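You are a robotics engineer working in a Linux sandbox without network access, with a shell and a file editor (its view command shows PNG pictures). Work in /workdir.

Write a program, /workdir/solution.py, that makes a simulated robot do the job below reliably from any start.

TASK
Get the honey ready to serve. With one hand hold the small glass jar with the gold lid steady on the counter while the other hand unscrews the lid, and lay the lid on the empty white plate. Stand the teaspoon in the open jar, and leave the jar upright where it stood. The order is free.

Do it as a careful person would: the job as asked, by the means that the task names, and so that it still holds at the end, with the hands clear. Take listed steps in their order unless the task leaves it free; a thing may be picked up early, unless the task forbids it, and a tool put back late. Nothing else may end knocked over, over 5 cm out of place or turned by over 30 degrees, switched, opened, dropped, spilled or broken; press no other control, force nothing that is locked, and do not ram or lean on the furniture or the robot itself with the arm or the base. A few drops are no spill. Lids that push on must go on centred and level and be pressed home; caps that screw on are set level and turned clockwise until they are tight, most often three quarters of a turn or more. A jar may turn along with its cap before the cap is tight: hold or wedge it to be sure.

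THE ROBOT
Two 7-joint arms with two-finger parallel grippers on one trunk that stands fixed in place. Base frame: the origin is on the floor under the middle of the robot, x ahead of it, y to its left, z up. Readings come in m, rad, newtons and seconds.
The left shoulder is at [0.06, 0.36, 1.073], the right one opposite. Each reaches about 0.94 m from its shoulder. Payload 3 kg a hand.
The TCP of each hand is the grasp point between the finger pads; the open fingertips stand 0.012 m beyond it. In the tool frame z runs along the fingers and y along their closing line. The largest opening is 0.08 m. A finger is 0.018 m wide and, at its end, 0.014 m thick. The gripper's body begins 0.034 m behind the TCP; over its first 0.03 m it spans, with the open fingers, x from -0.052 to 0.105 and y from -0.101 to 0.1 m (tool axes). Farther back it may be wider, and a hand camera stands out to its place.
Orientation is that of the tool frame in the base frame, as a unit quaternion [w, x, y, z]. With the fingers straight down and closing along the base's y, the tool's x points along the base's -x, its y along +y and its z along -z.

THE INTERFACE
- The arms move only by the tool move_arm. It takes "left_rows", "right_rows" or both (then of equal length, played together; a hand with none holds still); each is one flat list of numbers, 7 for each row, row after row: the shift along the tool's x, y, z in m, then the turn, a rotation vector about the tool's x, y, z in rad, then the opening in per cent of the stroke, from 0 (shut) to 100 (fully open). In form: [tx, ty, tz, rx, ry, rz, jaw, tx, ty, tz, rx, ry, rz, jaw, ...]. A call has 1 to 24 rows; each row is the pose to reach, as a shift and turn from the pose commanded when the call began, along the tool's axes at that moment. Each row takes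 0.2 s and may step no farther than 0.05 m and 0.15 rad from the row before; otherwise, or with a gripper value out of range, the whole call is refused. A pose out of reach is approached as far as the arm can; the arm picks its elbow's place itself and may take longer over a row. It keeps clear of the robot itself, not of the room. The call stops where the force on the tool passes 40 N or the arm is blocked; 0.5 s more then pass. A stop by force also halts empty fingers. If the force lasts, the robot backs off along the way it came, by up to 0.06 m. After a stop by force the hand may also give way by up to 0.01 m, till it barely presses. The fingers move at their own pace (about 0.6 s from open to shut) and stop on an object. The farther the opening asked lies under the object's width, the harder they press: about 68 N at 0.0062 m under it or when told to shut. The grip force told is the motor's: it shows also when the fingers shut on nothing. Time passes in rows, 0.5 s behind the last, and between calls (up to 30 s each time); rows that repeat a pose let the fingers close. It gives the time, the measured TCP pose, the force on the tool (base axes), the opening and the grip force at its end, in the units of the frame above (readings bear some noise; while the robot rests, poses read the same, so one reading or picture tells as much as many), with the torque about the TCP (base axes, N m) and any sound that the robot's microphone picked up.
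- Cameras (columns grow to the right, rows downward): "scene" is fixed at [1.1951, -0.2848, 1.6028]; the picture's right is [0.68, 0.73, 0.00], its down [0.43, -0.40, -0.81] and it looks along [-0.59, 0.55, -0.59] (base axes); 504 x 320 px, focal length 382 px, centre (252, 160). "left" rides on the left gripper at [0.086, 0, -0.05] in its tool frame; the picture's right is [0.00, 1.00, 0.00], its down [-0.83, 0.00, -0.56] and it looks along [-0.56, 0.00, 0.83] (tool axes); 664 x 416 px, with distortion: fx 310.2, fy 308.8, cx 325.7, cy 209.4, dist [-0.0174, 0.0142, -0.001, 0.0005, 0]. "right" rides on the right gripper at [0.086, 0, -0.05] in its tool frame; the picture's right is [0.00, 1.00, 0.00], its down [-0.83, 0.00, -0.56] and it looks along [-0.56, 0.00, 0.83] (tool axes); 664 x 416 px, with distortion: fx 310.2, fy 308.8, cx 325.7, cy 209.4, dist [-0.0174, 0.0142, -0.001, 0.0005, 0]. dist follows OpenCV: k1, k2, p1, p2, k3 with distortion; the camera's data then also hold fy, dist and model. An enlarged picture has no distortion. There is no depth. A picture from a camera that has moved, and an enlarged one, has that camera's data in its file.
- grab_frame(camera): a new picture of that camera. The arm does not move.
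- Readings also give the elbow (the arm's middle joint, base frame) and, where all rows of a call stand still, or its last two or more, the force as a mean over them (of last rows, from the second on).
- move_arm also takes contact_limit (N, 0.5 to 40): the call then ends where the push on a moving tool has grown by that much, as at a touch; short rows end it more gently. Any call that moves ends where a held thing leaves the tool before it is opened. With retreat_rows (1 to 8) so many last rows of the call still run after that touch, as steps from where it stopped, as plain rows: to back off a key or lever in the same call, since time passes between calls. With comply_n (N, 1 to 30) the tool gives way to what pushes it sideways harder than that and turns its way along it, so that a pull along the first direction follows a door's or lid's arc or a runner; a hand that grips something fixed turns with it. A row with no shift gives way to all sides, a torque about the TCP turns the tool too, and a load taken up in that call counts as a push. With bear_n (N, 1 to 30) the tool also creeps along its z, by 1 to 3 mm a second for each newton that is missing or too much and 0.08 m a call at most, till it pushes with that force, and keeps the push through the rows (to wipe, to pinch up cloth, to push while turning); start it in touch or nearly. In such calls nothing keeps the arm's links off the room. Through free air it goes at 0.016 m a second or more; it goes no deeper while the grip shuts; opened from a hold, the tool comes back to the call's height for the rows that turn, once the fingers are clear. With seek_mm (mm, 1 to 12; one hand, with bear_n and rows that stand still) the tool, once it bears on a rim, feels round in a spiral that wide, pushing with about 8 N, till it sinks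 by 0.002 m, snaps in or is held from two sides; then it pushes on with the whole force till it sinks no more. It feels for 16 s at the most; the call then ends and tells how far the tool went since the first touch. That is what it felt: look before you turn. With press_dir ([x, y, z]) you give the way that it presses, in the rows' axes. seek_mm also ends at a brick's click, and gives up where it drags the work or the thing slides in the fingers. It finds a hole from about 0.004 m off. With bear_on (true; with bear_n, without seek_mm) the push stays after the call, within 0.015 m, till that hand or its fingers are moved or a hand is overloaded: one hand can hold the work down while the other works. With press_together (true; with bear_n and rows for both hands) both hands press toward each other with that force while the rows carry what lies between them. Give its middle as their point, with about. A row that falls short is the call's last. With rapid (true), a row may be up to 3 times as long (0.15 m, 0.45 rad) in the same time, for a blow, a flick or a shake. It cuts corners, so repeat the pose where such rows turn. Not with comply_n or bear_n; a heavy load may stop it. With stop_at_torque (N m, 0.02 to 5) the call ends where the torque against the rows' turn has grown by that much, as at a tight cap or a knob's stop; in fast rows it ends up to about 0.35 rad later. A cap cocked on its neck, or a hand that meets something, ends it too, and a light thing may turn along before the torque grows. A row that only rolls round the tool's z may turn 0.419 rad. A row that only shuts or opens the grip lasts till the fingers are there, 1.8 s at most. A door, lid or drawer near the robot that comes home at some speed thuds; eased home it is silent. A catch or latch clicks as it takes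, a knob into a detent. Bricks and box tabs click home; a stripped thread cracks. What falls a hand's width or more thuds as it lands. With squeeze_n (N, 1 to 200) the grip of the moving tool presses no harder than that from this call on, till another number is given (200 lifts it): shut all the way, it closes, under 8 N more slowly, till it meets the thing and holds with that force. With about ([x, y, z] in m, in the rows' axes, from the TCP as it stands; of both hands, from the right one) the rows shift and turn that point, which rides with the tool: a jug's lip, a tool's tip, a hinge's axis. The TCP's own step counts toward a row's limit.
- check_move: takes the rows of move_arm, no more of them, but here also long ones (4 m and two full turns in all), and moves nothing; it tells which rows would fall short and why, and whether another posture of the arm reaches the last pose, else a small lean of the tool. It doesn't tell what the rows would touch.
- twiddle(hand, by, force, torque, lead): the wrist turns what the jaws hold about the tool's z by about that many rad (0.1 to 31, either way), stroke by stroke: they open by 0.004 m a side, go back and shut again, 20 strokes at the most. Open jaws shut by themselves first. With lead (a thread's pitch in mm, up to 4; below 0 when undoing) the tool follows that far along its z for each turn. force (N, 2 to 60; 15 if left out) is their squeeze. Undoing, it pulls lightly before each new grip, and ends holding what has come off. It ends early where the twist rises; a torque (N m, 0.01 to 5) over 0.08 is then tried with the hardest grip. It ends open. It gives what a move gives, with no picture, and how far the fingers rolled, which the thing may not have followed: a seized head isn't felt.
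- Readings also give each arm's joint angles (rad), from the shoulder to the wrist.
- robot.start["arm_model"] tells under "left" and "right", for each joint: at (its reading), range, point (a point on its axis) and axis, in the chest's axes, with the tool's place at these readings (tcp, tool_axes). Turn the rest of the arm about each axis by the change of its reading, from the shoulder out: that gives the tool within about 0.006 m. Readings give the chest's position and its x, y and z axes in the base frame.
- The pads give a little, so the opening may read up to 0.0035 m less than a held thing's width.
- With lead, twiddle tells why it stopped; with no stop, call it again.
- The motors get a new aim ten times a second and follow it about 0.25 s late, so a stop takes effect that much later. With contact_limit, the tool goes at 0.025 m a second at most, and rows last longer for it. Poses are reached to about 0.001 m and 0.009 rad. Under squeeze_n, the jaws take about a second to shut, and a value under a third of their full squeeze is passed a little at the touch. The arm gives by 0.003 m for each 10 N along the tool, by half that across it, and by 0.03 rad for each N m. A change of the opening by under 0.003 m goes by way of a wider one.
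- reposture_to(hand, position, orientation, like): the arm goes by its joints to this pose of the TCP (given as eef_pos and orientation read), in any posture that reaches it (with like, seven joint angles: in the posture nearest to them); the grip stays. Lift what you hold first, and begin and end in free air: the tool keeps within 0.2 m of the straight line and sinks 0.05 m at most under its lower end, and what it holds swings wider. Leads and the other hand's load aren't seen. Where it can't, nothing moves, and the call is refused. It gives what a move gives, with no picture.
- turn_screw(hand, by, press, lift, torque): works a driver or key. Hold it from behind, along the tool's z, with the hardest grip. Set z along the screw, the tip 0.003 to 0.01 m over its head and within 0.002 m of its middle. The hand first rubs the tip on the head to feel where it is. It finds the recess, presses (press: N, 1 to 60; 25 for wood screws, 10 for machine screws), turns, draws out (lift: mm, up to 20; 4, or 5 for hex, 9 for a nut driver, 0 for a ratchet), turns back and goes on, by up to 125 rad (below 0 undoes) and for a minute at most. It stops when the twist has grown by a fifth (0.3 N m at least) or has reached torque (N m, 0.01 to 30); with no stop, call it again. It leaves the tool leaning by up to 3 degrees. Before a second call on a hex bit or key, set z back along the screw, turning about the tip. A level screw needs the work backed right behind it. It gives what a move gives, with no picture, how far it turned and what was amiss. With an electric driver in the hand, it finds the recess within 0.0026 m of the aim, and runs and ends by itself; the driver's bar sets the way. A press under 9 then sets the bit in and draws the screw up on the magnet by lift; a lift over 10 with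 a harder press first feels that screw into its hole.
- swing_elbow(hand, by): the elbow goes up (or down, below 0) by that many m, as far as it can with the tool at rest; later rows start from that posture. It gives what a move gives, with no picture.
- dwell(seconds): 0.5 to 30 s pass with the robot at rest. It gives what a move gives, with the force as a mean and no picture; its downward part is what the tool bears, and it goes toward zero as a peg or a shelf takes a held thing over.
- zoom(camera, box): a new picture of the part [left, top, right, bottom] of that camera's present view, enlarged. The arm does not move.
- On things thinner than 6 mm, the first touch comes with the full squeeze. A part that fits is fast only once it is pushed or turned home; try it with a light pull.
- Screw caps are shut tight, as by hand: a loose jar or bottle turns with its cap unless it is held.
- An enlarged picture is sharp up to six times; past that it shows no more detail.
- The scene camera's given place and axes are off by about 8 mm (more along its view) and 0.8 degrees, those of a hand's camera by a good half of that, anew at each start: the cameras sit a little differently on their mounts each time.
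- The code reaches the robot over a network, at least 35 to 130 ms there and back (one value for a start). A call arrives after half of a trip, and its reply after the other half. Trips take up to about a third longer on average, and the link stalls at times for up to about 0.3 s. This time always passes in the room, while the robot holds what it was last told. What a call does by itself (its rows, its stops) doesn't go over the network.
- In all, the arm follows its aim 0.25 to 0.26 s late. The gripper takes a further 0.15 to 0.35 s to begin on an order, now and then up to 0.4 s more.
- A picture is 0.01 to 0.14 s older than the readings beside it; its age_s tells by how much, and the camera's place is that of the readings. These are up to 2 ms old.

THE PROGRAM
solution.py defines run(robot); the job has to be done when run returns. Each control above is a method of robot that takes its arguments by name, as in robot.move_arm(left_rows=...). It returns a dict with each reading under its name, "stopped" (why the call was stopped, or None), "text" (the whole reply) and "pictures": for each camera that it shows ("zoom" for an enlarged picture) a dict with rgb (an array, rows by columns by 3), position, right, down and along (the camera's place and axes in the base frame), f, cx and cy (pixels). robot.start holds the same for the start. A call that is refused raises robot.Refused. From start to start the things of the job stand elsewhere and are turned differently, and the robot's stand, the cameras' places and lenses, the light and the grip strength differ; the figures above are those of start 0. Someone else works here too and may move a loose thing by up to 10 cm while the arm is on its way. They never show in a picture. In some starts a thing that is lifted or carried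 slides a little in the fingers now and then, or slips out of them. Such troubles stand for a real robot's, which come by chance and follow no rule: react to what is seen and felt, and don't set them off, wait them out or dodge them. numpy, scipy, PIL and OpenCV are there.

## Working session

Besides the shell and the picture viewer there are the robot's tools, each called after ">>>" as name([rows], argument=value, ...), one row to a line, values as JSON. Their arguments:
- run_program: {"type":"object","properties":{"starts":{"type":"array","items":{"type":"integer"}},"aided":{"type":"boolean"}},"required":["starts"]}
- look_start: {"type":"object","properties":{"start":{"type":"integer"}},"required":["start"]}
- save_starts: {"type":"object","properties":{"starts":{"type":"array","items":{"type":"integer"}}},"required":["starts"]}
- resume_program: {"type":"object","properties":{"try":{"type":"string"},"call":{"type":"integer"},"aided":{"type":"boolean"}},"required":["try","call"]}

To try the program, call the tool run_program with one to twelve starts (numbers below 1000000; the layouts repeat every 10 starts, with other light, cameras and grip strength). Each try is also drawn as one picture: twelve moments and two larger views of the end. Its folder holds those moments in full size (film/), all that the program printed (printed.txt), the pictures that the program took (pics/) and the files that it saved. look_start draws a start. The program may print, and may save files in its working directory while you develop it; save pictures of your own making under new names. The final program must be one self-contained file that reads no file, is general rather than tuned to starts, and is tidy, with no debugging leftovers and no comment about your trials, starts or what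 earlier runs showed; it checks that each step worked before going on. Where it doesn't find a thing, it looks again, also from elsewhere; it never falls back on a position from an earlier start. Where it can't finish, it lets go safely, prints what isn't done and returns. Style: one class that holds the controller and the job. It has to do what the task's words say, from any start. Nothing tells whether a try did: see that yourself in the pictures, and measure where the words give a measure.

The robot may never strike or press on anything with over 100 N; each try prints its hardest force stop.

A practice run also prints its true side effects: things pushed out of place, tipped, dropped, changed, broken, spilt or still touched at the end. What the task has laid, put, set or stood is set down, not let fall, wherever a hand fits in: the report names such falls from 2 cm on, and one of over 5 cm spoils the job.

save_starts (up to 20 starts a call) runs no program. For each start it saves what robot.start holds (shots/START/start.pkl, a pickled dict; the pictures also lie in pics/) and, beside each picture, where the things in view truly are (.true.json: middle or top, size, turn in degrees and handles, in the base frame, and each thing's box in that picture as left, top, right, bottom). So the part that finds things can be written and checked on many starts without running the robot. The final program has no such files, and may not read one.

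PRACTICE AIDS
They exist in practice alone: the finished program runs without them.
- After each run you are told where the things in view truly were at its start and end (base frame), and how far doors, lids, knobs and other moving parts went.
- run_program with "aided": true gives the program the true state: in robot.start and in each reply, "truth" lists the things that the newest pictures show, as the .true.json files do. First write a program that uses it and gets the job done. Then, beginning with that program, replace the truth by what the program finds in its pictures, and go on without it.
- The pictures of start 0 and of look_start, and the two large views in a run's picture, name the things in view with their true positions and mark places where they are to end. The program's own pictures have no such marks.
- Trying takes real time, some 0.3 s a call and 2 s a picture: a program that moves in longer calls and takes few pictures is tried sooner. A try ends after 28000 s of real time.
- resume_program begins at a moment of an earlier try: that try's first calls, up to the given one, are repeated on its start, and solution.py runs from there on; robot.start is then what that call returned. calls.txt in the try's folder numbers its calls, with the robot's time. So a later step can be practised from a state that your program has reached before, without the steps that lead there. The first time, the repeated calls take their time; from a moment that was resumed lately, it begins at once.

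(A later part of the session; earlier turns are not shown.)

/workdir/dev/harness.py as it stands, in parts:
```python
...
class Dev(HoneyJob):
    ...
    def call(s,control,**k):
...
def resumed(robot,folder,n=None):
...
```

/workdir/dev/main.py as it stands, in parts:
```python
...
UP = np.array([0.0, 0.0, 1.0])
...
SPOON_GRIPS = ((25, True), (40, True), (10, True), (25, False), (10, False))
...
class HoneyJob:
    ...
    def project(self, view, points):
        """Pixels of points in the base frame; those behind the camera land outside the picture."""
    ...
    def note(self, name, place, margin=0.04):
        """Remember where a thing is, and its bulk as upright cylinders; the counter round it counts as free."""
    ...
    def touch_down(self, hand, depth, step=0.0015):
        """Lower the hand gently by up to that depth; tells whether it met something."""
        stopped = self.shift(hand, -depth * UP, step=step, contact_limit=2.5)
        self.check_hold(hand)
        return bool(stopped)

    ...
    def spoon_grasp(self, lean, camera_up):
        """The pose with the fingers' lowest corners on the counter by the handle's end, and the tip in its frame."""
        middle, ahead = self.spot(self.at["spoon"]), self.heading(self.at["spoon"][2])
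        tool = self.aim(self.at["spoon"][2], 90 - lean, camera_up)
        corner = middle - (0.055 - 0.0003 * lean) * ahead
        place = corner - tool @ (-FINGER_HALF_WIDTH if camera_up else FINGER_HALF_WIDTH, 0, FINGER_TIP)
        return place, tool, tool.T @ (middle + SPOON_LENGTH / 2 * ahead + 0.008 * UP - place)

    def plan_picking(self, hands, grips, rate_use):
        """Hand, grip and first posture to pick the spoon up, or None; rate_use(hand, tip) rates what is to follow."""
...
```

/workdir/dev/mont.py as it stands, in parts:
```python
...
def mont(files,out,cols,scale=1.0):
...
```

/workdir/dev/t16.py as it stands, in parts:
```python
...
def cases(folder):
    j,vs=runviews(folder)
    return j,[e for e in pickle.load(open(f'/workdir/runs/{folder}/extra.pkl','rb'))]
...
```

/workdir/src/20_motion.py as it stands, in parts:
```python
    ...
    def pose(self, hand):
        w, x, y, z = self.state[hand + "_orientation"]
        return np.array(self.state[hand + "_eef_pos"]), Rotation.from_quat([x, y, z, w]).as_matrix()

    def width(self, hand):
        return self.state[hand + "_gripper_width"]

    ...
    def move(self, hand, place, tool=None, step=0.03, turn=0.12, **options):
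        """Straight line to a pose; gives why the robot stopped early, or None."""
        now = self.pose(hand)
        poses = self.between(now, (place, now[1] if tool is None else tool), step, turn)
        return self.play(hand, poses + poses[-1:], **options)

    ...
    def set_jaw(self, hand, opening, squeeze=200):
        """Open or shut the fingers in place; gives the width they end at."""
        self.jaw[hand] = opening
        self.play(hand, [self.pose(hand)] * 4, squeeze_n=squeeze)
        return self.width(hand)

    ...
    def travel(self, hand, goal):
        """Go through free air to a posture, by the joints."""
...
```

```bash
cd /workdir && cat dev/harness.py; cat dev/off.py; cat dev/t16.py; cat solution.py; cat dev/mont.py
```

```text
import sys,pickle,time,traceback,functools,os; sys.path.insert(0,'/workdir/dev')
from main import *
np.set_printoptions(precision=4,suppress=True,linewidth=200)
STEPS=('survey','open_jar','carry_jar','take_jar','unscrew','lay_lid','pick_spoon','stand_spoon','return_jar','locate','tour','pick_lid','draw_plate_near','push_plate_back','put_away','recover','inspect','move_jar','aim_spoon','release_jar','wind_up','found_at_jar','post_watcher')
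NAMES={'lid':'lid','jar':'honey jar','spoon':'teaspoon','plate':'side plate'}
class Dev(HoneyJob):
    fault=None
    def __init__(s,robot):
        s.f=open('log.txt','w'); s.n=0; s.T={}; s.views=[]; s.tag=''; s.snaps={}; s.extra=[]
        super().__init__(robot); s.upd(robot.start)
    def log(s,*a): print('[%d %.0fs]'%(s.n,s.state['t']),*a,file=s.f,flush=True)
    def upd(s,r):
        t=r.get('truth')
        if t:
            for o in (t['things'] if isinstance(t,dict) else t):
                if 'centre' in o and o['name'] in NAMES.values():
                    new=(np.array(o['centre']),o['yaw'],o['tilt']); old=s.T.get(o['name'])
                    if old is None or np.linalg.norm(old[0]-new[0])>0.0015 or abs(old[1]-new[1])>2 or abs(old[2]-new[2])>1: s.log('   TRUTH',o['name'],*new)
                    s.T[o['name']]=new
    def call(s,control,**k):
        if s.fault: s.fault(s,control,k)
        try: r=super().call(control,**k)
        except s.robot.Refused as e:
            s.log('REFUSED',control,e); raise
        s.n+=1
        h=k.get('hand') or ('left' if 'left_rows' in k else 'right' if 'right_rows' in k else None)
        ex=[l[:70] for l in r['text'].split('\n') if not l.startswith(('left','right','chest','t:','taken','truth'))and 'times;' not in l and len(l)<400]
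        if h: s.log(control,h,{a:b for a,b in k.items() if a not in('left_rows','right_rows','hand','position','orientation','like','press_dir')},'p',s.pose(h)[0],'F',r[h+'_ft_force'],'T',r[h+'_torque'],'w',s.width(h),'clr',np.round(s.clearance(h,s.joints(h)),3).ravel(),ex or '')
        s.upd(r); return r
    def read_picture(s,cam,pic):
        v=super().read_picture(cam,pic); s.views.append((s.n,s.tag,v,dict(s.T),dict(s.held),s.jar_open,s.spoon_stands)); return v
    def save(s):
        pickle.dump((s.views,s.counter,s.mounts,getattr(s,'start0',None) or dict(s.robot.start),s.bare,s.front),open('views.pkl','wb')); pickle.dump(s.snaps,open('snaps.pkl','wb')); pickle.dump(s.extra,open('extra.pkl','wb'))
    def find_held_tip(s,views,poses):
        r=super().find_held_tip(views,poses); true=None
        if 'teaspoon' in s.T:
            p,t=poses[1]; true=t.T@(s.T['teaspoon'][0]-p)
        ang=lambda v: None if v is None else (round(np.degrees(np.arctan2(v[0],v[2])),1),round(np.linalg.norm(v),4))
        s.log('    held_tip expected',ang(s.spoon_in_hand),'found',ang(r),'true centre',ang(true),'y',None if true is None else true[1].round(4),'score %.2f'%s.debug)
        s.extra.append(('tip',s.n,views,poses,s.spoon_in_hand,true)); return r
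    def spoon_in_jar(s,view):
        r=super().spoon_in_jar(view); s.log('    spoon_in_jar',r,'%.2f'%s.debug); s.extra.append(('in',s.n,view,s.at['jar'],dict(s.T))); return r
    def verdict(s):
        T=s.T
        if len(T)<4: return ''
        return 'TRUE lid-plate %.3f h %.3f tilt %d | spoon-jar %.3f h %.3f | jar tilt %d'%(np.linalg.norm((T['lid'][0]-T['side plate'][0])[:2]),T['lid'][0][2]-0.925,T['lid'][2],np.linalg.norm((T['teaspoon'][0]-T['honey jar'][0])[:2]),T['teaspoon'][0][2]-0.925,T['honey jar'][2])
def wrap(name):
    f=getattr(HoneyJob,name,None)
    if f is None: return
    def g(s,*a,**k):
        s.log('==',name,[x for x in a if isinstance(x,(str,int,float,np.number,tuple))],list(s.unsure) if name=='locate' else ''); old=s.tag; s.tag=name
        s.snaps.setdefault(s.n,pickle.dumps({k:v for k,v in s.__dict__.items() if k not in('robot','f','views','snaps','debug','state','chains','maps','extra','fault','start0','tag')}))
        try: return f(s,*a,**k)
        except Setback as e: s.log('SETBACK',name,e); raise
        finally: s.tag=old
    setattr(Dev,name,g)
for n in STEPS: wrap(n)
def wrapf(name,thing):
    f=getattr(HoneyJob,name)
    def g(s,views,*a,**k):
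        s.debug=None; r=f(s,views,*a,**k)
        d=s.debug[:2] if isinstance(s.debug,tuple) else s.debug
        s.log('   ',name,len(views),'->',r,'score',None if d is None else np.round(d,2),'err mm',None if r is None or thing not in s.T else ((r[:2]-s.T[thing][0][:2])*1000).round(1))
        return r
    setattr(Dev,name,g)
for n,t in (('find_lid','lid'),('find_plate','side plate'),('find_spoon','teaspoon'),('find_mouth','honey jar')): wrapf(n,t)
def go(j):
    t=time.process_time()
    try: j.work()
    except Exception as e: print('FAIL',j.n,repr(e)); j.log(traceback.format_exc())
    j.save(); print('calls',j.n,'cpu %.0f'%(time.process_time()-t),j.verdict())
def run(robot): go(Dev(robot))

def resumed(robot,folder,n=None):
    import types
    views,counter,mounts,start,bare,front=pickle.load(open(f'/workdir/runs/{folder}/views.pkl','rb'))
    now=dict(robot.start); j=Dev(types.SimpleNamespace(start=start)); j.robot=robot; j.state.update(now)
    j.counter,j.mounts,j.bare,j.front=counter,mounts,bare,front
    if n is not None:
        j.__dict__.update(pickle.loads(pickle.load(open(f'/workdir/runs/{folder}/snaps.pkl','rb'))[n]))
    j.start0=start; j.upd(now)
    return j
import sys,pickle,json,time,types; sys.path.insert(0,'/workdir/dev')
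from main import *
from mont import mont
np.set_printoptions(precision=4,suppress=True,linewidth=200)
def truth(k):
    T={}
    for c in ('scene','left','right'):
        for o in json.load(open(f'/workdir/shots/{k%10}/pics/000_{c}.true.json'))['things']:
            if 'centre' in o: T[o['name']]=o
    return T
def load(k,run='011'):
    shots,start=pickle.load(open(f'/workdir/runs/{run}_start{k}/survey.pkl','rb'))
    j=HoneyJob(types.SimpleNamespace(start=start)); V=[]
    for c,p,st in shots:
        j.state.update(st); V.append(j.read_picture(c,p))
    return j,V
def cal(k,run='011'):
    import os
    j,V=load(k,run); f=f'/workdir/dev/cal_{run}_{k}.pkl'
    if os.path.exists(f): j.counter,j.mounts=pickle.load(open(f,'rb'))
    else:
        j.calibrate(V[:3]); j.calibrate(V); pickle.dump((j.counter,j.mounts),open(f,'wb'))
    return j,V

def runviews(folder):
    views,counter,mounts,start,bare,front=pickle.load(open(f'/workdir/runs/{folder}/views.pkl','rb'))
    j=HoneyJob(types.SimpleNamespace(start=start)); j.counter,j.mounts,j.bare,j.front=counter,mounts,bare,front
    return j,views
from off import *
def cases(folder):
    j,vs=runviews(folder)
    return j,[e for e in pickle.load(open(f'/workdir/runs/{folder}/extra.pkl','rb'))]
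if __name__=='__main__':
    j,E=cases('022_start16'); ims=[]
    E=[e for e in E if e[0]=='tip']
    for e in [E[0],E[3],E[4],E[9]]:
        _,n,views,poses,exp,true=e; j.spoon_in_hand=exp; r=j.find_held_tip(views,poses); ch=j.maps[0]
        p,t=poses[1]; c=j.project(views[1],p+t@exp*0.6).astype(int)
        for im in (views[0].rgb[...,::-1],views[1].rgb[...,::-1],np.dstack([np.uint8(ch*255*(views[0].reach>1)*(views[1].reach>1))]*3)):
            im=cv2.copyMakeBorder(im,200,200,200,200,0); ims.append(im[c[1]+200-130:c[1]+200+130,c[0]+200-170:c[0]+200+170])
    mont(ims,'m.png',3,1.2)
import sys; sys.path.insert(0,'/workdir/dev')
from harness import *
def run(robot):
    j=resumed(robot,'022_start16',142); h='right'; j.log=lambda *a:None
    j.note('spoon',np.array([0.743,-0.079,0])); h,grip,q=j.plan_picking([h],SPOON_GRIPS[:1],lambda *a:1); j.travel(h,q)
    def rel():
        c,yaw,tilt=j.T['teaspoon']; p,t=j.pose(h); return ((c-p)*1000).round().astype(int).tolist(),int(yaw),tilt,j.width(h)
    for lean,back in ((25,0.055),)*5+((25,0.02),)*6+((25,0),)*5:
        j.call('grab_frame',camera=h)
        c,yaw,tilt=j.T['teaspoon']
        j.note('spoon',np.append(c[:2]+back*j.heading(yaw)[:2],yaw))
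        place,tool,_=j.spoon_grasp(lean,True); j.jaw[h]=0.03
        j.move(h,place+0.04*UP,tool); j.move(h,place+0.01*UP,tool); j.touch_down(h,0.018)
        j.set_jaw(h,0,6); j.set_jaw(h,0,60); last=rel(); t0=j.state['t']; print('--',lean,back,'tilt0',tilt,last,j.state[h+'_gripper_force'])
        for k,by in enumerate([(0,0,0.03),(0,0,0.03),(0,0.04,0),(0,-0.04,0),(0,0.04,0),(0,-0.04,0)]):
            r=j.shift(h,np.array(by),step=0.01); now=rel()
            if np.abs(np.array(now[0])-last[0]).max()>1 or abs(now[2]-last[2])>1: print('    %.1f'%(j.state['t']-t0),now); last=now
            if j.width(h)<0.001: break
        if j.width(h)>0.001: j.move(h,place+0.012*UP)
        j.set_jaw(h,0.03); j.move(h,place+0.1*UP)
import sys,cv2,numpy as np
def mont(files,out,cols,scale=1.0):
    ims=[cv2.imread(f) if isinstance(f,str) else f for f in files]
    h=max(i.shape[0] for i in ims); w=max(i.shape[1] for i in ims)
    rows=(len(ims)+cols-1)//cols
    M=np.zeros((rows*h,cols*w,3),np.uint8)
    for k,i in enumerate(ims):
        M[k//cols*h:k//cols*h+i.shape[0],k%cols*w:k%cols*w+i.shape[1]]=i
    if scale!=1: M=cv2.resize(M,None,fx=scale,fy=scale,interpolation=cv2.INTER_AREA)
    cv2.imwrite(out,M)
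if __name__=='__main__':
    mont(sys.argv[4:],sys.argv[1],int(sys.argv[2]),float(sys.argv[3]))
```

```bash
cd /workdir && ls runs | tail -14; grep -v "move_arm\|reposture_to" runs/022_start16/log.txt | cut -c1-200 | sed -n 1,400p | tail -150
```

```text
016_start17
016_start18
016_start19
016_start20
016_start23
016_start24
017_start10
018_start20
019_start20
020_start20
021_start20
022_start10
022_start16
023_start16
[409 794s]    TRUTH teaspoon [ 0.711 -0.24   0.972] 0.0 6
[410 799s]    TRUTH teaspoon [ 0.711 -0.24   0.939] 0.0 7
[411 802s]    TRUTH teaspoon [ 0.71  -0.241  0.932] 0.0 5
[415 809s] == locate [] ['spoon']
[418 811s]     find_spoon 1 -> [ 0.706  -0.2407 -1.    ] score 3.53 err mm [-3.   0.3]
[418 811s] == stand_spoon [] 
[418 811s] == pick_spoon ['right', (25, True)] 
[421 818s]     find_spoon 1 -> [ 0.706  -0.2407 -1.    ] score 4.17 err mm [-3.   0.3]
[427 834s]    TRUTH teaspoon [ 0.709 -0.24   0.992] -1.0 6
[428 836s]    TRUTH teaspoon [ 0.72  -0.276  1.009] -28.0 24
[429 837s]    TRUTH teaspoon [ 0.733 -0.209  1.045] -59.0 59
[430 839s]    TRUTH teaspoon [ 0.735 -0.074  1.109] -113.0 85
[430 839s] == post_watcher ['left', np.int64(60)] 
[431 841s]    TRUTH teaspoon [ 0.734 -0.074  1.109] -117.0 85
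[433 845s] == aim_spoon ['right', np.int64(60)] 
[434 846s]    TRUTH teaspoon [ 0.734 -0.073  1.109] -113.0 85
[437 848s]    TRUTH teaspoon [ 0.754 -0.039  1.109] -118.0 85
[439 849s]     find_mouth 1 -> [ 0.7482 -0.0408] score 0.47 err mm [-4.8  1.2]
[439 849s]     held_tip expected (np.float64(61.7), np.float64(0.1146)) found (np.float64(79.2), np.float64(0.135)) true centre (np.float64(56.2), np.float64(0.0495)) y 0.0006 score 0.41
[440 851s]    TRUTH teaspoon [ 0.739 -0.059  1.132] 60.0 102
[443 854s]    TRUTH teaspoon [ 0.756 -0.024  1.132] 61.0 102
[445 855s]     find_mouth 1 -> [ 0.7483 -0.0407] score 0.47 err mm [-4.7  1.3]
[445 855s]     held_tip expected (np.float64(79.2), np.float64(0.135)) found (np.float64(60.7), np.float64(0.123)) true centre (np.float64(55.7), np.float64(0.0501)) y 0.0003 score 0.69
[446 856s]    TRUTH teaspoon [ 0.73  -0.073  1.118] -119.0 83
[449 859s]    TRUTH teaspoon [ 0.748 -0.039  1.119] -120.0 83
[451 860s]     find_mouth 1 -> [ 0.7526 -0.0427] score 0.49 err mm [-0.4 -0.7]
[451 860s]     held_tip expected (np.float64(60.7), np.float64(0.123)) found (np.float64(79.7), np.float64(0.129)) true centre (np.float64(56.3), np.float64(0.0499)) y 0.0004 score 0.52
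[451 860s] SETBACK aim_spoon the spoon keeps turning in the fingers
[451 860s] SETBACK stand_spoon the spoon keeps turning in the fingers
[451 860s] == recover [] 
[452 861s] == put_away [] 
[457 871s]    TRUTH teaspoon [ 0.697 -0.104  1.093] -35.0 53
[458 873s]    TRUTH teaspoon [ 0.628 -0.201  1.059] 0.0 23
[459 878s]    TRUTH teaspoon [ 0.627 -0.2    0.961] 0.0 23
[460 883s]    TRUTH teaspoon [ 0.629 -0.2    0.937] 0.0 7
[461 886s]    TRUTH teaspoon [ 0.629 -0.199  0.932] 0.0 3
[462 887s]    TRUTH teaspoon [ 0.629 -0.199  0.932] 0.0 5
[465 893s] == locate [] ['spoon']
[468 896s]     find_spoon 1 -> [ 0.6266 -0.1989 -1.    ] score 3.3 err mm [-2.4  0.1]
[468 896s] == stand_spoon [] 
[468 896s] == pick_spoon ['right', (25, True)] 
[471 903s]     find_spoon 1 -> [ 0.6266 -0.1989 -1.    ] score 3.93 err mm [-2.4  0.1]
[477 923s]    TRUTH teaspoon [ 0.612 -0.199  0.932] -3.0 18
[477 923s] SETBACK pick_spoon the spoon has slipped out of the right hand
[477 923s] SETBACK stand_spoon the spoon has slipped out of the right hand
[477 923s] == recover [] 
[481 930s] == locate [] ['spoon']
[484 932s]     find_spoon 1 -> [  0.6101  -0.1997 357.    ] score 3.02 err mm [-1.9 -0.7]
[484 932s] == stand_spoon [] 
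[484 932s] == pick_spoon ['right', (25, True)] 
[487 940s]     find_spoon 1 -> [  0.6101  -0.1997 357.    ] score 3.49 err mm [-1.9 -0.7]
[491 954s]    TRUTH teaspoon [ 0.613 -0.2    0.932] -1.0 15
[493 957s]    TRUTH teaspoon [ 0.604 -0.149  0.933] 9.0 177
[493 957s] SETBACK pick_spoon the spoon has slipped out of the right hand
[493 957s] SETBACK stand_spoon the spoon has slipped out of the right hand
[493 957s] == recover [] 
[497 964s] == locate [] ['spoon']
[500 967s]     find_spoon 1 -> [ 0.6002 -0.1486  6.    ] score 2.79 err mm [-3.8  0.4]
[500 967s] == stand_spoon [] 
[500 967s] == pick_spoon ['right', (25, True)] 
[503 975s]     find_spoon 1 -> [ 0.6002 -0.1486  8.    ] score 3.57 err mm [-3.8  0.4]
[507 988s]    TRUTH teaspoon [ 0.603 -0.147  0.933] 8.0 176
[509 992s]    TRUTH teaspoon [ 0.579 -0.149  0.933] 8.0 176
[509 992s] SETBACK pick_spoon the spoon has slipped out of the right hand
[509 992s] SETBACK stand_spoon the spoon has slipped out of the right hand
[509 992s] == recover [] 
[513 999s] == locate [] ['spoon']
[516 1002s]     find_spoon 1 -> [ 0.5776 -0.1503  8.    ] score 2.88 err mm [-1.4 -1.3]
[516 1002s] == stand_spoon [] 
[516 1002s] == pick_spoon ['right', (25, True)] 
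[519 1009s]     find_spoon 1 -> [ 0.5776 -0.1503  8.    ] score 3.47 err mm [-1.4 -1.3]
[523 1022s]    TRUTH teaspoon [ 0.579 -0.151  0.933] 9.0 176
[525 1025s]    TRUTH teaspoon [ 0.578 -0.151  0.993] 9.0 176
[526 1028s]    TRUTH teaspoon [ 0.682 -0.096  1.112] -33.0 129
[527 1029s]    TRUTH teaspoon [ 0.707 -0.084  1.131] -47.0 109
[528 1031s]    TRUTH teaspoon [ 0.727 -0.069  1.114] -128.0 93
[528 1031s] == post_watcher ['left', np.int64(45)] 
[529 1033s]    TRUTH teaspoon [ 0.726 -0.069  1.114] -136.0 93
[531 1036s] == aim_spoon ['right', np.int64(45)] 
[535 1040s]    TRUTH teaspoon [ 0.755 -0.041  1.114] -127.0 93
[537 1041s]     find_mouth 1 -> [ 0.7534 -0.0419] score 0.64 err mm [0.4 0.1]
[537 1041s]     held_tip expected (np.float64(61.7), np.float64(0.1146)) found None true centre (np.float64(57.1), np.float64(0.0453)) y 0.0 score 0.39
[537 1041s] SETBACK aim_spoon the spoon is not to be seen in the hand
[537 1041s] SETBACK stand_spoon the spoon is not to be seen in the hand
[537 1041s] == recover [] 
[538 1042s]    TRUTH teaspoon [ 0.753 -0.041  1.116] -128.0 93
[538 1042s] == put_away [] 
[542 1050s]    TRUTH teaspoon [ 0.717 -0.089  1.147] -34.0 120
[543 1051s]    TRUTH teaspoon [ 0.715 -0.104  1.143] -29.0 128
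[544 1053s]    TRUTH teaspoon [ 0.709 -0.24   1.074] 0.0 172
[545 1058s]    TRUTH teaspoon [ 0.709 -0.239  0.975] 0.0 172
[546 1063s]    TRUTH teaspoon [ 0.709 -0.239  0.939] 0.0 172
[547 1064s]    TRUTH teaspoon [ 0.71  -0.238  0.938] 0.0 172
[548 1066s]    TRUTH teaspoon [ 0.709 -0.239  0.933] 0.0 176
[551 1072s] == locate [] ['spoon']
[554 1074s]     find_spoon 1 -> [ 0.7072 -0.2385 -1.    ] score 3.09 err mm [-1.8  0.5]
[554 1074s] == stand_spoon [] 
[554 1074s] == pick_spoon ['right', (25, True)] 
[557 1081s]     find_spoon 1 -> [ 0.7052 -0.2385 -1.    ] score 3.7 err mm [-3.8  0.5]
[563 1097s]    TRUTH teaspoon [ 0.71  -0.239  0.993] 0.0 176
[564 1100s]    TRUTH teaspoon [ 0.74  -0.178  1.057] -45.0 126
[565 1102s]    TRUTH teaspoon [ 0.727 -0.068  1.111] -136.0 93
[565 1102s] == post_watcher ['left', np.int64(45)] 
[568 1108s] == aim_spoon ['right', np.int64(45)] 
[569 1109s]    TRUTH teaspoon [ 0.727 -0.068  1.111] -143.0 92
[572 1112s]    TRUTH teaspoon [ 0.756 -0.04   1.111] -137.0 92
[574 1113s]     find_mouth 1 -> [ 0.7535 -0.0418] score 0.63 err mm [0.5 0.2]
[574 1113s]     held_tip expected (np.float64(61.7), np.float64(0.1146)) found None true centre (np.float64(56.5), np.float64(0.0483)) y -0.0004 score 0.34
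[574 1113s] SETBACK aim_spoon the spoon is not to be seen in the hand
[574 1113s] SETBACK stand_spoon the spoon is not to be seen in the hand
[574 1113s] == recover [] 
[575 1114s]    TRUTH teaspoon [ 0.756 -0.041  1.113] -137.0 92
[575 1114s] == put_away [] 
[579 1123s]    TRUTH teaspoon [ 0.762 -0.194  1.129] -40.0 127
[580 1125s]    TRUTH teaspoon [ 0.73  -0.271  1.105] -14.0 164
[581 1126s]    TRUTH teaspoon [ 0.574 -0.217  0.941] -9.0 174
[581 1126s] SETBACK put_away the spoon has slipped out of the right hand
[581 1126s] == recover [] 
[582 1127s]    TRUTH teaspoon [ 0.564 -0.215  0.933] -8.0 176
[583 1130s] == locate [] ['spoon']
[586 1132s]     find_spoon 1 -> [  0.5646  -0.2155 350.    ] score 3.15 err mm [ 0.6 -0.5]
[586 1132s] == stand_spoon [] 
[586 1132s] == pick_spoon ['right', (25, True)] 
[589 1139s]     find_spoon 1 -> [  0.5646  -0.2155 352.    ] score 3.72 err mm [ 0.6 -0.5]
[595 1154s]    TRUTH teaspoon [ 0.562 -0.214  0.983] -7.0 169
[596 1156s]    TRUTH teaspoon [ 0.691 -0.129  1.099] -30.0 128
[597 1157s]    TRUTH teaspoon [ 0.705 -0.127  1.106] -35.0 120
[598 1160s]    TRUTH teaspoon [ 0.735 -0.061  1.116] 38.0 84
[598 1160s] == post_watcher ['left', np.int64(45)] 
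[601 1166s] == aim_spoon ['right', np.int64(45)] 
[605 1169s]    TRUTH teaspoon [ 0.761 -0.033  1.115] 43.0 84
[607 1170s]     find_mouth 1 -> [ 0.7529 -0.0417] score 0.66 err mm [-0.1  0.3]
[607 1170s]     held_tip expected (np.float64(61.7), np.float64(0.1146)) found (np.float64(47.7), np.float64(0.115)) true centre (np.float64(42.6), np.float64(0.0446)) y -0.0002 score 0.62
[608 1172s]    TRUTH teaspoon [ 0.729 -0.067  1.114] -132.0 99
[611 1174s]    TRUTH teaspoon [ 0.754 -0.04   1.114] -132.0 98
[613 1175s]     find_mouth 1 -> [ 0.753  -0.0416] score 0.6 err mm [-0.   0.4]
[613 1175s]     held_tip expected (np.float64(47.7), np.float64(0.115)) found None true centre (np.float64(43.3), np.float64(0.0448)) y -0.0004 score 0.27
[613 1175s] SETBACK aim_spoon the spoon is not to be seen in the hand
[613 1175s] SETBACK stand_spoon the spoon is not to be seen in the hand
[613 1175s] == recover [] 
[614 1176s]    TRUTH teaspoon [ 0.754 -0.04   1.117] -133.0 98
[614 1176s] == put_away [] 
[618 1183s]    TRUTH teaspoon [ 0.749 -0.238  1.124] 163.0 112
[619 1185s]    TRUTH teaspoon [ 0.712 -0.301  1.107] 125.0 140
[620 1187s]    TRUTH teaspoon [ 0.71  -0.241  1.075] 90.0 178
[621 1192s]    TRUTH teaspoon [ 0.711 -0.242  0.975] 90.0 178
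[622 1197s]    TRUTH teaspoon [ 0.709 -0.242  0.939] 90.0 178
[623 1200s]    TRUTH teaspoon [ 0.71  -0.242  0.932] 90.0 178
[624 1201s]    TRUTH teaspoon [ 0.71  -0.241  0.933] 90.0 176
[627 1207s] == locate [] ['spoon']
```

```bash
cd /workdir && ls runs/022_start16 runs/023_start16; cat runs/022_start16/printed.txt | tail -50; grep -v "move_arm\|reposture_to" runs/022_start16/log.txt | cut -c1-200 | tail -42
```

```text
runs/022_start16:
calls.txt
extra.pkl
film
film.png
log.txt
pics
printed.txt
snaps.pkl
solution.py
views.pkl

runs/023_start16:
calls.txt
film
film.png
log.txt
pics
printed.txt
solution.py
Setback: the spoon keeps turning in the fingers
Setback: the spoon has slipped out of the right hand
Setback: the spoon has slipped out of the right hand
Setback: the spoon is not to be seen in the hand
Setback: the spoon has slipped out of the right hand
Setback: the spoon is not to be seen in the hand
Setback: the spoon has slipped out of the right hand
Setback: the spoon has slipped out of the right hand
Setback: the right hand has not got the spoon
Setback: the spoon has slipped out of the right hand
Setback: the spoon keeps turning in the fingers
Setback: the spoon has slipped out of the right hand
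Setback: the spoon is not to be seen in the hand
Setback: the spoon keeps turning in the fingers
Setback: the spoon has slipped out of the right hand
Setback: the spoon has slipped out of the right hand
Setback: the spoon has slipped out of the right hand
Setback: the spoon is not to be seen in the hand
Setback: the spoon is not to be seen in the hand
Setback: the spoon has slipped out of the right hand
Setback: the spoon is not to be seen in the hand
Setback: the spoon has slipped out of the right hand
Setback: the spoon has slipped out of the right hand
Setback: the spoon has slipped out of the right hand
Setback: the spoon has slipped out of the right hand
Setback: the right hand was stopped: stopped in row 3 (right hand): the force on the tool changed by as much as was asked; the commanded pose now lies on the row's line, as far along as the tool got
Setback: the spoon is not to be seen in the hand
Setback: the spoon has slipped out of the right hand
Not done: leaving the jar where it stood; a last look at it all.
calls 809 cpu 239 TRUE lid-plate 0.001 h 0.013 tilt 0 | spoon-jar 0.076 h 0.008 | jar tilt 0
[746 1450s]    TRUTH honey jar [ 0.632 -0.321  0.973] -9.0 0
[749 1455s] == locate [] ['jar']
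[753 1460s]     find_mouth 1 -> [ 0.6312 -0.3216] score 0.73 err mm [ 0.2 -0.6]
[753 1460s] == stand_spoon [] 
[753 1460s] == pick_spoon ['right', (25, True)] 
[756 1467s]     find_spoon 1 -> [ 0.6868 -0.105  28.    ] score 3.55 err mm [-3.2 -2. ]
[762 1483s]    TRUTH teaspoon [ 0.685 -0.108  0.958] 28.0 155
[763 1485s]    TRUTH teaspoon [ 0.684 -0.159  1.068] 0.0 143
[764 1487s]    TRUTH teaspoon [ 0.657 -0.246  1.118] -23.0 99
[765 1489s]    TRUTH teaspoon [ 0.629 -0.323  1.113] 29.0 71
[765 1489s] == post_watcher ['left', np.int64(30)] 
[768 1494s] == aim_spoon ['right', np.int64(30)] 
[769 1496s]    TRUTH teaspoon [ 0.628 -0.323  1.113] 32.0 71
[772 1498s]    TRUTH teaspoon [ 0.664 -0.302  1.112] 29.0 71
[774 1499s]     find_mouth 1 -> [ 0.632  -0.3215] score 0.64 err mm [ 1.  -0.5]
[774 1499s]     held_tip expected (np.float64(61.7), np.float64(0.1146)) found (np.float64(30.2), np.float64(0.129)) true centre (np.float64(20.5), np.float64(0.0578)) y -0.0004 score 0.60
[775 1501s]    TRUTH teaspoon [ 0.604 -0.338  1.116] -151.0 103
[778 1504s]    TRUTH teaspoon [ 0.638 -0.317  1.117] -151.0 103
[780 1504s]     find_mouth 1 -> [ 0.6321 -0.3214] score 0.62 err mm [ 1.1 -0.4]
[780 1504s]     held_tip expected (np.float64(30.2), np.float64(0.129)) found None true centre (np.float64(20.4), np.float64(0.0582)) y 0.0001 score 0.35
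[780 1504s] SETBACK aim_spoon the spoon is not to be seen in the hand
[780 1504s] SETBACK stand_spoon the spoon is not to be seen in the hand
[780 1504s] == recover [] 
[781 1506s] == put_away [] 
[785 1513s]    TRUTH teaspoon [ 0.581 -0.244  0.941] -175.0 136
[785 1513s] SETBACK put_away the spoon has slipped out of the right hand
[785 1513s] == recover [] 
[786 1515s]    TRUTH teaspoon [ 0.581 -0.245  0.933] -173.0 176
[787 1517s] == locate [] ['spoon']
[787 1517s] == found_at_jar ['spoon'] 
[791 1520s]     find_mouth 1 -> [ 0.6315 -0.3213] score 0.72 err mm [ 0.5 -0.3]
[791 1520s]     spoon_in_jar True 0.24
[791 1520s] == wind_up [] 
[791 1520s] == recover [] 
[791 1520s] == return_jar [] 
[791 1520s] == carry_jar ['right', np.int64(-30)] 
[791 1520s] == take_jar ['right', np.int64(-30)] 
[796 1526s]     find_mouth 1 -> [ 0.6302 -0.3205] score 0.61 err mm [-0.8  0.5]
[799 1529s]     find_mouth 1 -> [ 0.6289 -0.3204] score 0.68 err mm [-2.1  0.6]
[802 1536s]    TRUTH honey jar [ 0.63  -0.32   0.994] -9.0 0
[803 1544s]    TRUTH honey jar [ 0.575 -0.17   0.991] -9.0 1
[804 1547s]    TRUTH honey jar [ 0.574 -0.169  0.973] -9.0 0
```

```bash
cd /workdir && cat runs/023_start16/printed.txt | cut -c1-200; grep -n "spoon_in_jar" runs/022_start1*/log.txt
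```

```text
-- 25 0.055 tilt0 5 ([-10, 0, -8], 2, 16, 0.0043) 68.7
    3.0 ([-10, 1, -8], 1, 12, 0.0043)
-- 25 0.055 tilt0 5 ([-11, 0, -8], 1, 7, 0.0043) 68.1
-- 25 0.055 tilt0 13 ([-11, -1, -8], 0, 5, 0.0046) 67.7
-- 25 0.055 tilt0 5 ([-11, 0, -8], 0, 6, 0.0042) 68.2
-- 25 0.055 tilt0 0 ([-12, 0, -8], -1, 0, 0.0047) 67.8
    2.1 ([-12, 0, -9], -1, 2, 0.005)
-- 25 0.02 tilt0 0 ([24, 0, -8], 0, 5, 0.006) 58.0
    3.2 ([8, 3, -68], -1, 13, 0.0)
-- 25 0.02 tilt0 13 ([24, -1, -8], -2, 1, 0.0054) 64.7
    7.8 ([23, 0, -8], -2, 5, 0.0056)
-- 25 0.02 tilt0 5 ([27, -1, -8], -3, 5, 0.0058) 65.7
    4.1 ([7, -1, -68], 2, 13, 0.0)
-- 25 0.02 tilt0 13 ([25, 1, -8], 1, 1, 0.0059) 64.7
-- 25 0.02 tilt0 0 ([24, 1, -8], 1, 2, 0.0057) 68.4
    1.6 ([23, 0, -8], 1, 5, 0.0056)
    3.4 ([12, 3, -67], 0, 13, 0.0003)
-- 25 0.02 tilt0 13 ([24, -1, -8], -2, 7, 0.0056) 64.5
-- 25 0 tilt0 13 ([44, -4, -14], -3, 13, 0.0) 51.7
    1.6 ([45, -4, -42], -3, 13, 0.0)
-- 25 0 tilt0 13 ([44, -3, -17], -3, 13, 0.0001) 38.9
    1.6 ([43, -3, -46], -3, 13, 0.0001)
-- 25 0 tilt0 13 ([43, -2, -15], -3, 13, 0.0002) 12.4
    1.6 ([42, -2, -46], -3, 13, 0.0002)
-- 25 0 tilt0 13 ([45, -1, -19], -3, 13, 0.0001) 35.2
    1.6 ([43, -3, -48], -3, 13, 0.0001)
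-- 25 0 tilt0 13 ([44, -2, -16], -3, 13, 0.0003) 13.5
    1.6 ([45, -1, -44], -3, 13, 0.0003)
runs/022_start10/log.txt:149:[133 255s]     spoon_in_jar True 0.30
runs/022_start16/log.txt:1074:[791 1520s]     spoon_in_jar True 0.24
```

```bash
cd /workdir && cat > solution.py <<'EOF'
import sys; sys.path.insert(0,'/workdir/dev')
from harness import *
def run(robot):
    j=resumed(robot,'022_start16',142); h='right'; j.log=lambda *a:None
    j.note('spoon',np.array([0.743,-0.079,0])); h,grip,q=j.plan_picking([h],SPOON_GRIPS[:1],lambda *a:1); j.travel(h,q)
    def rel():
        c,yaw,tilt=j.T['teaspoon']; p,t=j.pose(h); return ((c-p)*1000).round().astype(int).tolist(),int(yaw),tilt,j.width(h)
    home=np.array([0.76,-0.079,0]); j.note('spoon',home); hp,ht,_=j.spoon_grasp(25,True)
    for sq in (3,8,20)*7:
        j.call('grab_frame',camera=h)
        c,yaw,tilt=j.T['teaspoon']
        j.note('spoon',np.append(c[:2],yaw))
        place,tool,_=j.spoon_grasp(25,True); j.jaw[h]=0.03
        j.move(h,place+0.04*UP,tool); j.move(h,place+0.01*UP,tool); j.touch_down(h,0.018)
        j.set_jaw(h,0,min(sq,6)); j.set_jaw(h,0,sq); last=rel(); t0=j.state['t']; print('--',sq,'tilt0',tilt,last,j.state[h+'_gripper_force'])
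        for k,to in enumerate([place+0.03*UP,place+0.06*UP,hp+(0,0.04,0.06),hp+(0,0,0.06),hp+(0,0.04,0.06),hp+(0,0,0.06)]):
            r=j.move(h,to,tool if k<2 else ht,step=0.01); now=rel()
            if k<2 and 0: continue
            if abs(now[0][2]-last[0][2])>1 or abs(now[2]-last[2])>1 or abs(np.hypot(*now[0][:2])-np.hypot(*last[0][:2]))>1.5: print('    %.1f'%(j.state['t']-t0),now); last=now
            if j.width(h)<0.001: break
        if j.width(h)>0.001: j.move(h,hp+0.025*UP); j.touch_down(h,0.03)
        j.set_jaw(h,0.03); j.move(h,hp+0.1*UP)
EOF
```

```text
(no output)
```

>>> resume_program(try="022_start16", call=142, aided=true)

```text
start 16: the program ran to its end; ended at 796 s after 304 calls; force stops 0; side effects: none; picture: runs/024_start16/film.png
truly, at the start (base frame, m): honey jar middle [0.57, -0.165, 0.973], turned -2.0 degrees; side plate middle [0.635, 0.213, 0.935], turned -86.0 degrees; teaspoon middle [0.76, -0.077, 0.932], turned 127.0 degrees; honey jar top [0.57, -0.165, 0.929], turned -2.0 degrees; lid middle [0.57, -0.165, 1.017], turned -2.0 degrees
truly, at the end (base frame, m): honey jar middle [0.57, -0.164, 0.973], turned -2.0 degrees; side plate middle [0.635, 0.213, 0.935], turned -86.0 degrees; teaspoon middle [0.763, -0.079, 0.932], turned 0.0 degrees; honey jar top [0.57, -0.164, 0.929], turned -2.0 degrees; lid middle [0.634, 0.213, 0.938], turned -101.0 degrees; middle unit top drawer middle [0.745, 0.207, 0.77], slid to 0.0 (shut 0.0, open 0.48)
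truly, parts that move: middle unit top drawer slides from 0 (shut) to 480 (open) mm: 0 at the start, 0 to 0 on the way, 0 at the end
-- 3 tilt0 5 ([44, 1, -8], 2, 5, 0.0076) 27.1
-- 8 tilt0 5 ([44, 1, -8], 2, 3, 0.0083) 6.7
    1.4 ([45, 1, -22], 1, 17, 0.0082)
    3.0 ([39, 1, -36], 1, 35, 0.0082)
-- 20 tilt0 5 ([45, 0, -8], 0, 5, 0.0072) 42.4
-- 3 tilt0 5 ([43, 0, -8], 1, 2, 0.0071) 40.6
    1.8 ([42, 0, -18], -1, 14, 0.0071)
    5.0 ([24, -2, -68], 21, 13, 0.0001)
-- 8 tilt0 13 ([39, 15, -8], 19, 9, 0.0071) 41.8
    4.7 ([41, 0, -8], -2, 14, 0.0071)
-- 20 tilt0 13 ([45, -2, -8], -3, 10, 0.0067) 44.4
-- 3 tilt0 13 ([43, -1, -8], -3, 11, 0.0063) 62.9
    7.7 ([35, -4, -68], 0, 14, 0.0)
-- 8 tilt0 13 ([44, 0, -8], -1, 11, 0.0069) 42.0
-- 20 tilt0 13 ([45, -2, -8], -3, 11, 0.0071) 44.0
    3.3 ([35, -8, -68], 0, 18, 0.0004)
-- 3 tilt0 18 ([43, 0, -8], 1, 16, 0.0062) 63.8
-- 8 tilt0 18 ([47, 2, -8], 3, 15, 0.0081) 8.9
    1.5 ([46, 2, -22], 5, 27, 0.008)
    2.9 ([38, 10, -60], 2, 5, 0.0056)
    5.1 ([35, -36, -68], 2, 5, 0.0)
-- 20 tilt0 5 ([42, 1, -8], 1, 4, 0.0074) 24.6
    6.3 ([36, 28, -68], -4, 13, 0.0007)
-- 3 tilt0 13 ([46, -4, -8], -5, 0, 0.0077) 24.8
    5.7 ([46, 0, -9], 0, 3, 0.0077)
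-- 8 tilt0 0 ([44, 1, -8], 0, 1, 0.0076) 33.2
-- 20 tilt0 0 ([46, 1, -8], 1, 4, 0.0081) 22.7
-- 3 tilt0 5 ([44, 1, -8], 1, 3, 0.0085) 5.2
    1.3 ([44, 1, -22], 1, 17, 0.0086)
    3.3 ([33, -2, -68], 1, 5, 0.0)
-- 8 tilt0 5 ([46, 1, -8], 1, 2, 0.0077) 50.1
-- 20 tilt0 0 ([45, 1, -8], 1, 0, 0.0076) 38.0
    1.4 ([46, 0, -18], 0, 13, 0.0076)
-- 3 tilt0 0 ([44, 0, -8], 0, 4, 0.0082) 7.6
-- 8 tilt0 5 ([47, 0, -8], 0, 3, 0.008) 44.0
    5.2 ([38, -13, -68], -1, 0, 0.0009)
-- 20 tilt0 0 ([45, -1, -8], -1, 3, 0.0075) 38.2
```

```bash
cd /workdir && python3 - <<'EOF'
import re
L=open('runs/022_start16/log.txt').read().split('\n')
t0=None; ev=[]
for l in L:
    m=re.match(r'\[(\d+) (\d+)s\] (.*)',l)
    if not m: continue
    n,t,r=int(m[1]),int(m[2]),m[3]
    if "'squeeze_n': 60" in r and 'right' in r and n>130:
        if t0: print(ev)
        t0=t; ev=[('grasp',n,re.search(r' w (\S+)',r)[1])]
    elif t0 and r.startswith('== ') and r.split()[1] in('post_watcher','aim_spoon','put_away','locate'): ev.append((r.split()[1][:4],t-t0))
    elif t0 and 'SETBACK' in r and 'stand_spoon' not in r or t0 and 'SETBACK stand' in r and 'SETBACK' not in prev: ev.append((r[-28:],t-t0))
    elif t0 and 'held_tip' in r: ev.append(('ang',re.search(r'true centre \(np.float64\((\S+)\)',r)[1],t-t0))
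    prev=r
print(ev)
EOF
```

```text
[('grasp', 150, '0.0078'), ('lipped out of the right hand', 4), ('loca', 11)]
[('grasp', 168, '0.0694'), ('loca', 25)]
[('grasp', 187, '0.0075'), ('lipped out of the right hand', 5), ('loca', 9)]
[('grasp', 207, '0.008'), ('post', 8), ('aim_', 14), ('ang', '55.5', 18), ('s not to be seen in the hand', 18), ('put_', 19), ('loca', 50)]
[('grasp', 246, '0.0082'), ('lipped out of the right hand', 4), ('loca', 11)]
[('grasp', 263, '0.0079'), ('post', 9), ('aim_', 15), ('ang', '55.6', 20), ('s not to be seen in the hand', 20), ('put_', 22), ('lipped out of the right hand', 33), ('loca', 36)]
[('grasp', 297, '0.0065'), ('lipped out of the right hand', 3), ('loca', 10)]
[('grasp', 313, '0.0007'), ('t hand has not got the spoon', 0), ('loca', 9)]
[('grasp', 328, '0.0072'), ('lipped out of the right hand', 5), ('loca', 9)]
[('grasp', 344, '0.0071'), ('post', 7), ('aim_', 11), ('ang', '71.6', 16), ('ang', '71.2', 21), ('ang', '71.6', 27), ('keeps turning in the fingers', 27), ('put_', 28), ('lipped out of the right hand', 42), ('loca', 49)]
[('grasp', 389, '0.0074'), ('post', 7), ('aim_', 13), ('ang', '55.0', 17), ('s not to be seen in the hand', 17), ('put_', 19), ('loca', 49)]
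[('grasp', 426, '0.0079'), ('post', 7), ('aim_', 13), ('ang', '56.2', 17), ('ang', '55.7', 23), ('ang', '56.3', 28), ('keeps turning in the fingers', 28), ('put_', 29), ('loca', 61)]
[('grasp', 476, '0.0079'), ('lipped out of the right hand', 3), ('loca', 10)]
[('grasp', 492, '0.0075'), ('lipped out of the right hand', 2), ('loca', 9)]
[('grasp', 508, '0.0081'), ('lipped out of the right hand', 3), ('loca', 10)]
[('grasp', 524, '0.0079'), ('post', 8), ('aim_', 13), ('ang', '57.1', 18), ('s not to be seen in the hand', 18), ('put_', 19), ('loca', 49)]
[('grasp', 562, '0.0084'), ('post', 6), ('aim_', 12), ('ang', '56.5', 17), ('s not to be seen in the hand', 17), ('put_', 18), ('lipped out of the right hand', 30), ('loca', 34)]
[('grasp', 594, '0.0081'), ('post', 8), ('aim_', 14), ('ang', '42.6', 18), ('ang', '43.3', 23), ('s not to be seen in the hand', 23), ('put_', 24), ('loca', 55)]
[('grasp', 638, '0.0083'), ('lipped out of the right hand', 2), ('loca', 9)]
[('grasp', 654, '0.0081'), ('lipped out of the right hand', 3), ('loca', 7)]
[('grasp', 670, '0.0065'), ('lipped out of the right hand', 6), ('loca', 10)]
[('grasp', 688, '0.0694'), ('loca', 16)]
[('grasp', 706, '0.0079'), ('lipped out of the right hand', 4), ('loca', 8)]
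[('grasp', 723, '0.0691'), ('as far along as the tool got', 4), ('as far along as the tool got', 4), ('loca', 12)]
[('grasp', 742, '0.0688'), ('loca', 25)]
[('grasp', 761, '0.0082'), ('post', 8), ('aim_', 13), ('ang', '20.5', 18), ('ang', '20.4', 23), ('s not to be seen in the hand', 23), ('put_', 25), ('lipped out of the right hand', 32), ('loca', 36)]
[('grasp', 801, '0.0683')]
```

```bash
cd /workdir/dev && cat > t17.py <<'EOF'
from t16 import *
j,E=cases('022_start16'); ims=[]
E=[e for e in E if e[0]=='tip']
print(len(E))
for k in (0,3,6,9,11,13,15,16):
    _,n,views,poses,exp,true=E[k]
    p,t=poses[1]; c=j.project(views[1],p+t@exp*0.5).astype(int)
    for v in views:
        im=cv2.copyMakeBorder(v.rgb[...,::-1],200,200,200,200,0); ims.append(im[c[1]+200-130:c[1]+200+150,c[0]+200-170:c[0]+200+170])
mont(ims,'m.png',4,1.2)
EOF
python3 t17.py
```

```text
18
```

View /workdir/dev/m.png

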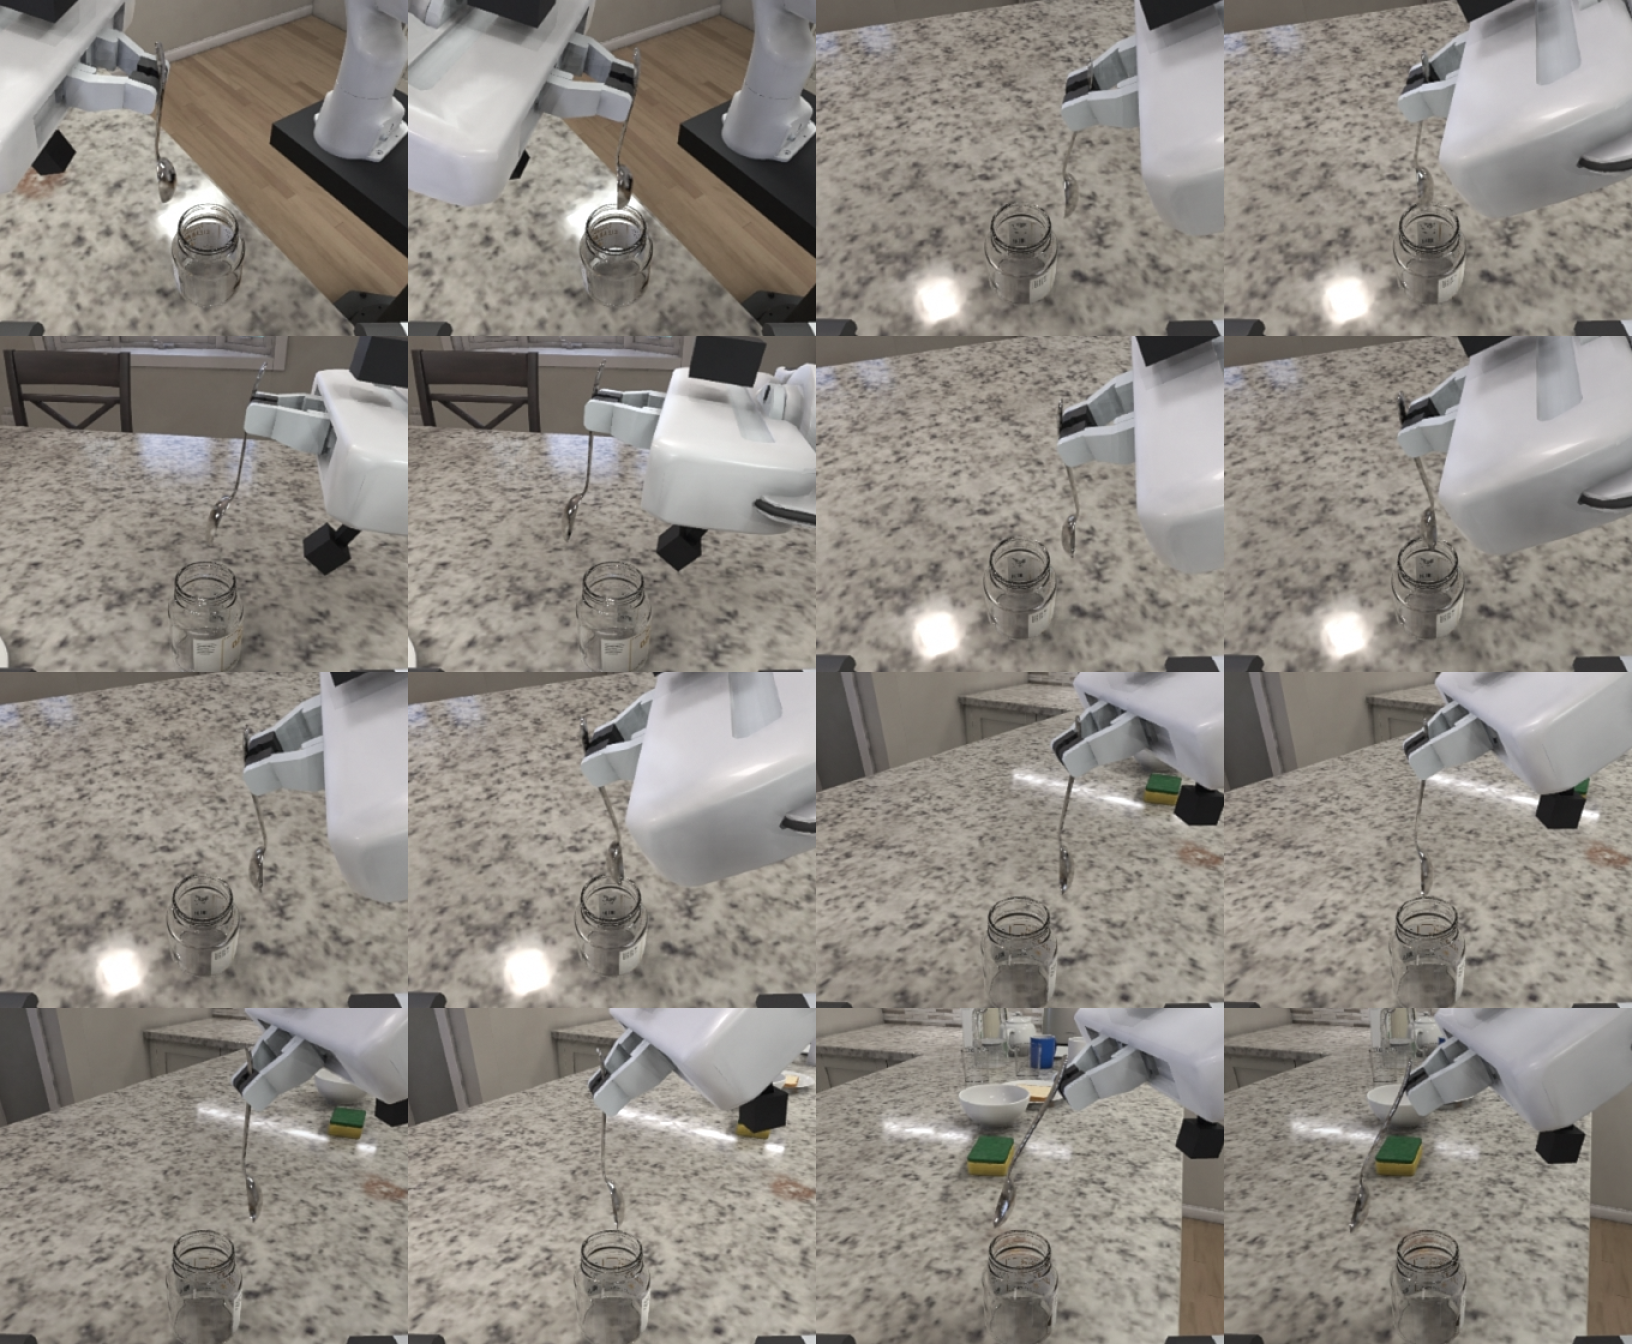

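```bash
cd /workdir/dev && cat > t18.py <<'EOF'
from t16 import *
ims=[]
for f in ('022_start10','022_start16'):
    j,E=cases(f)
    for e in E:
        if e[0]=='in': ims.append(e[2].rgb[...,::-1])
mont(ims,'m.png',2,1.2)
EOF
python3 t18.py
```

```text
(no output)
```

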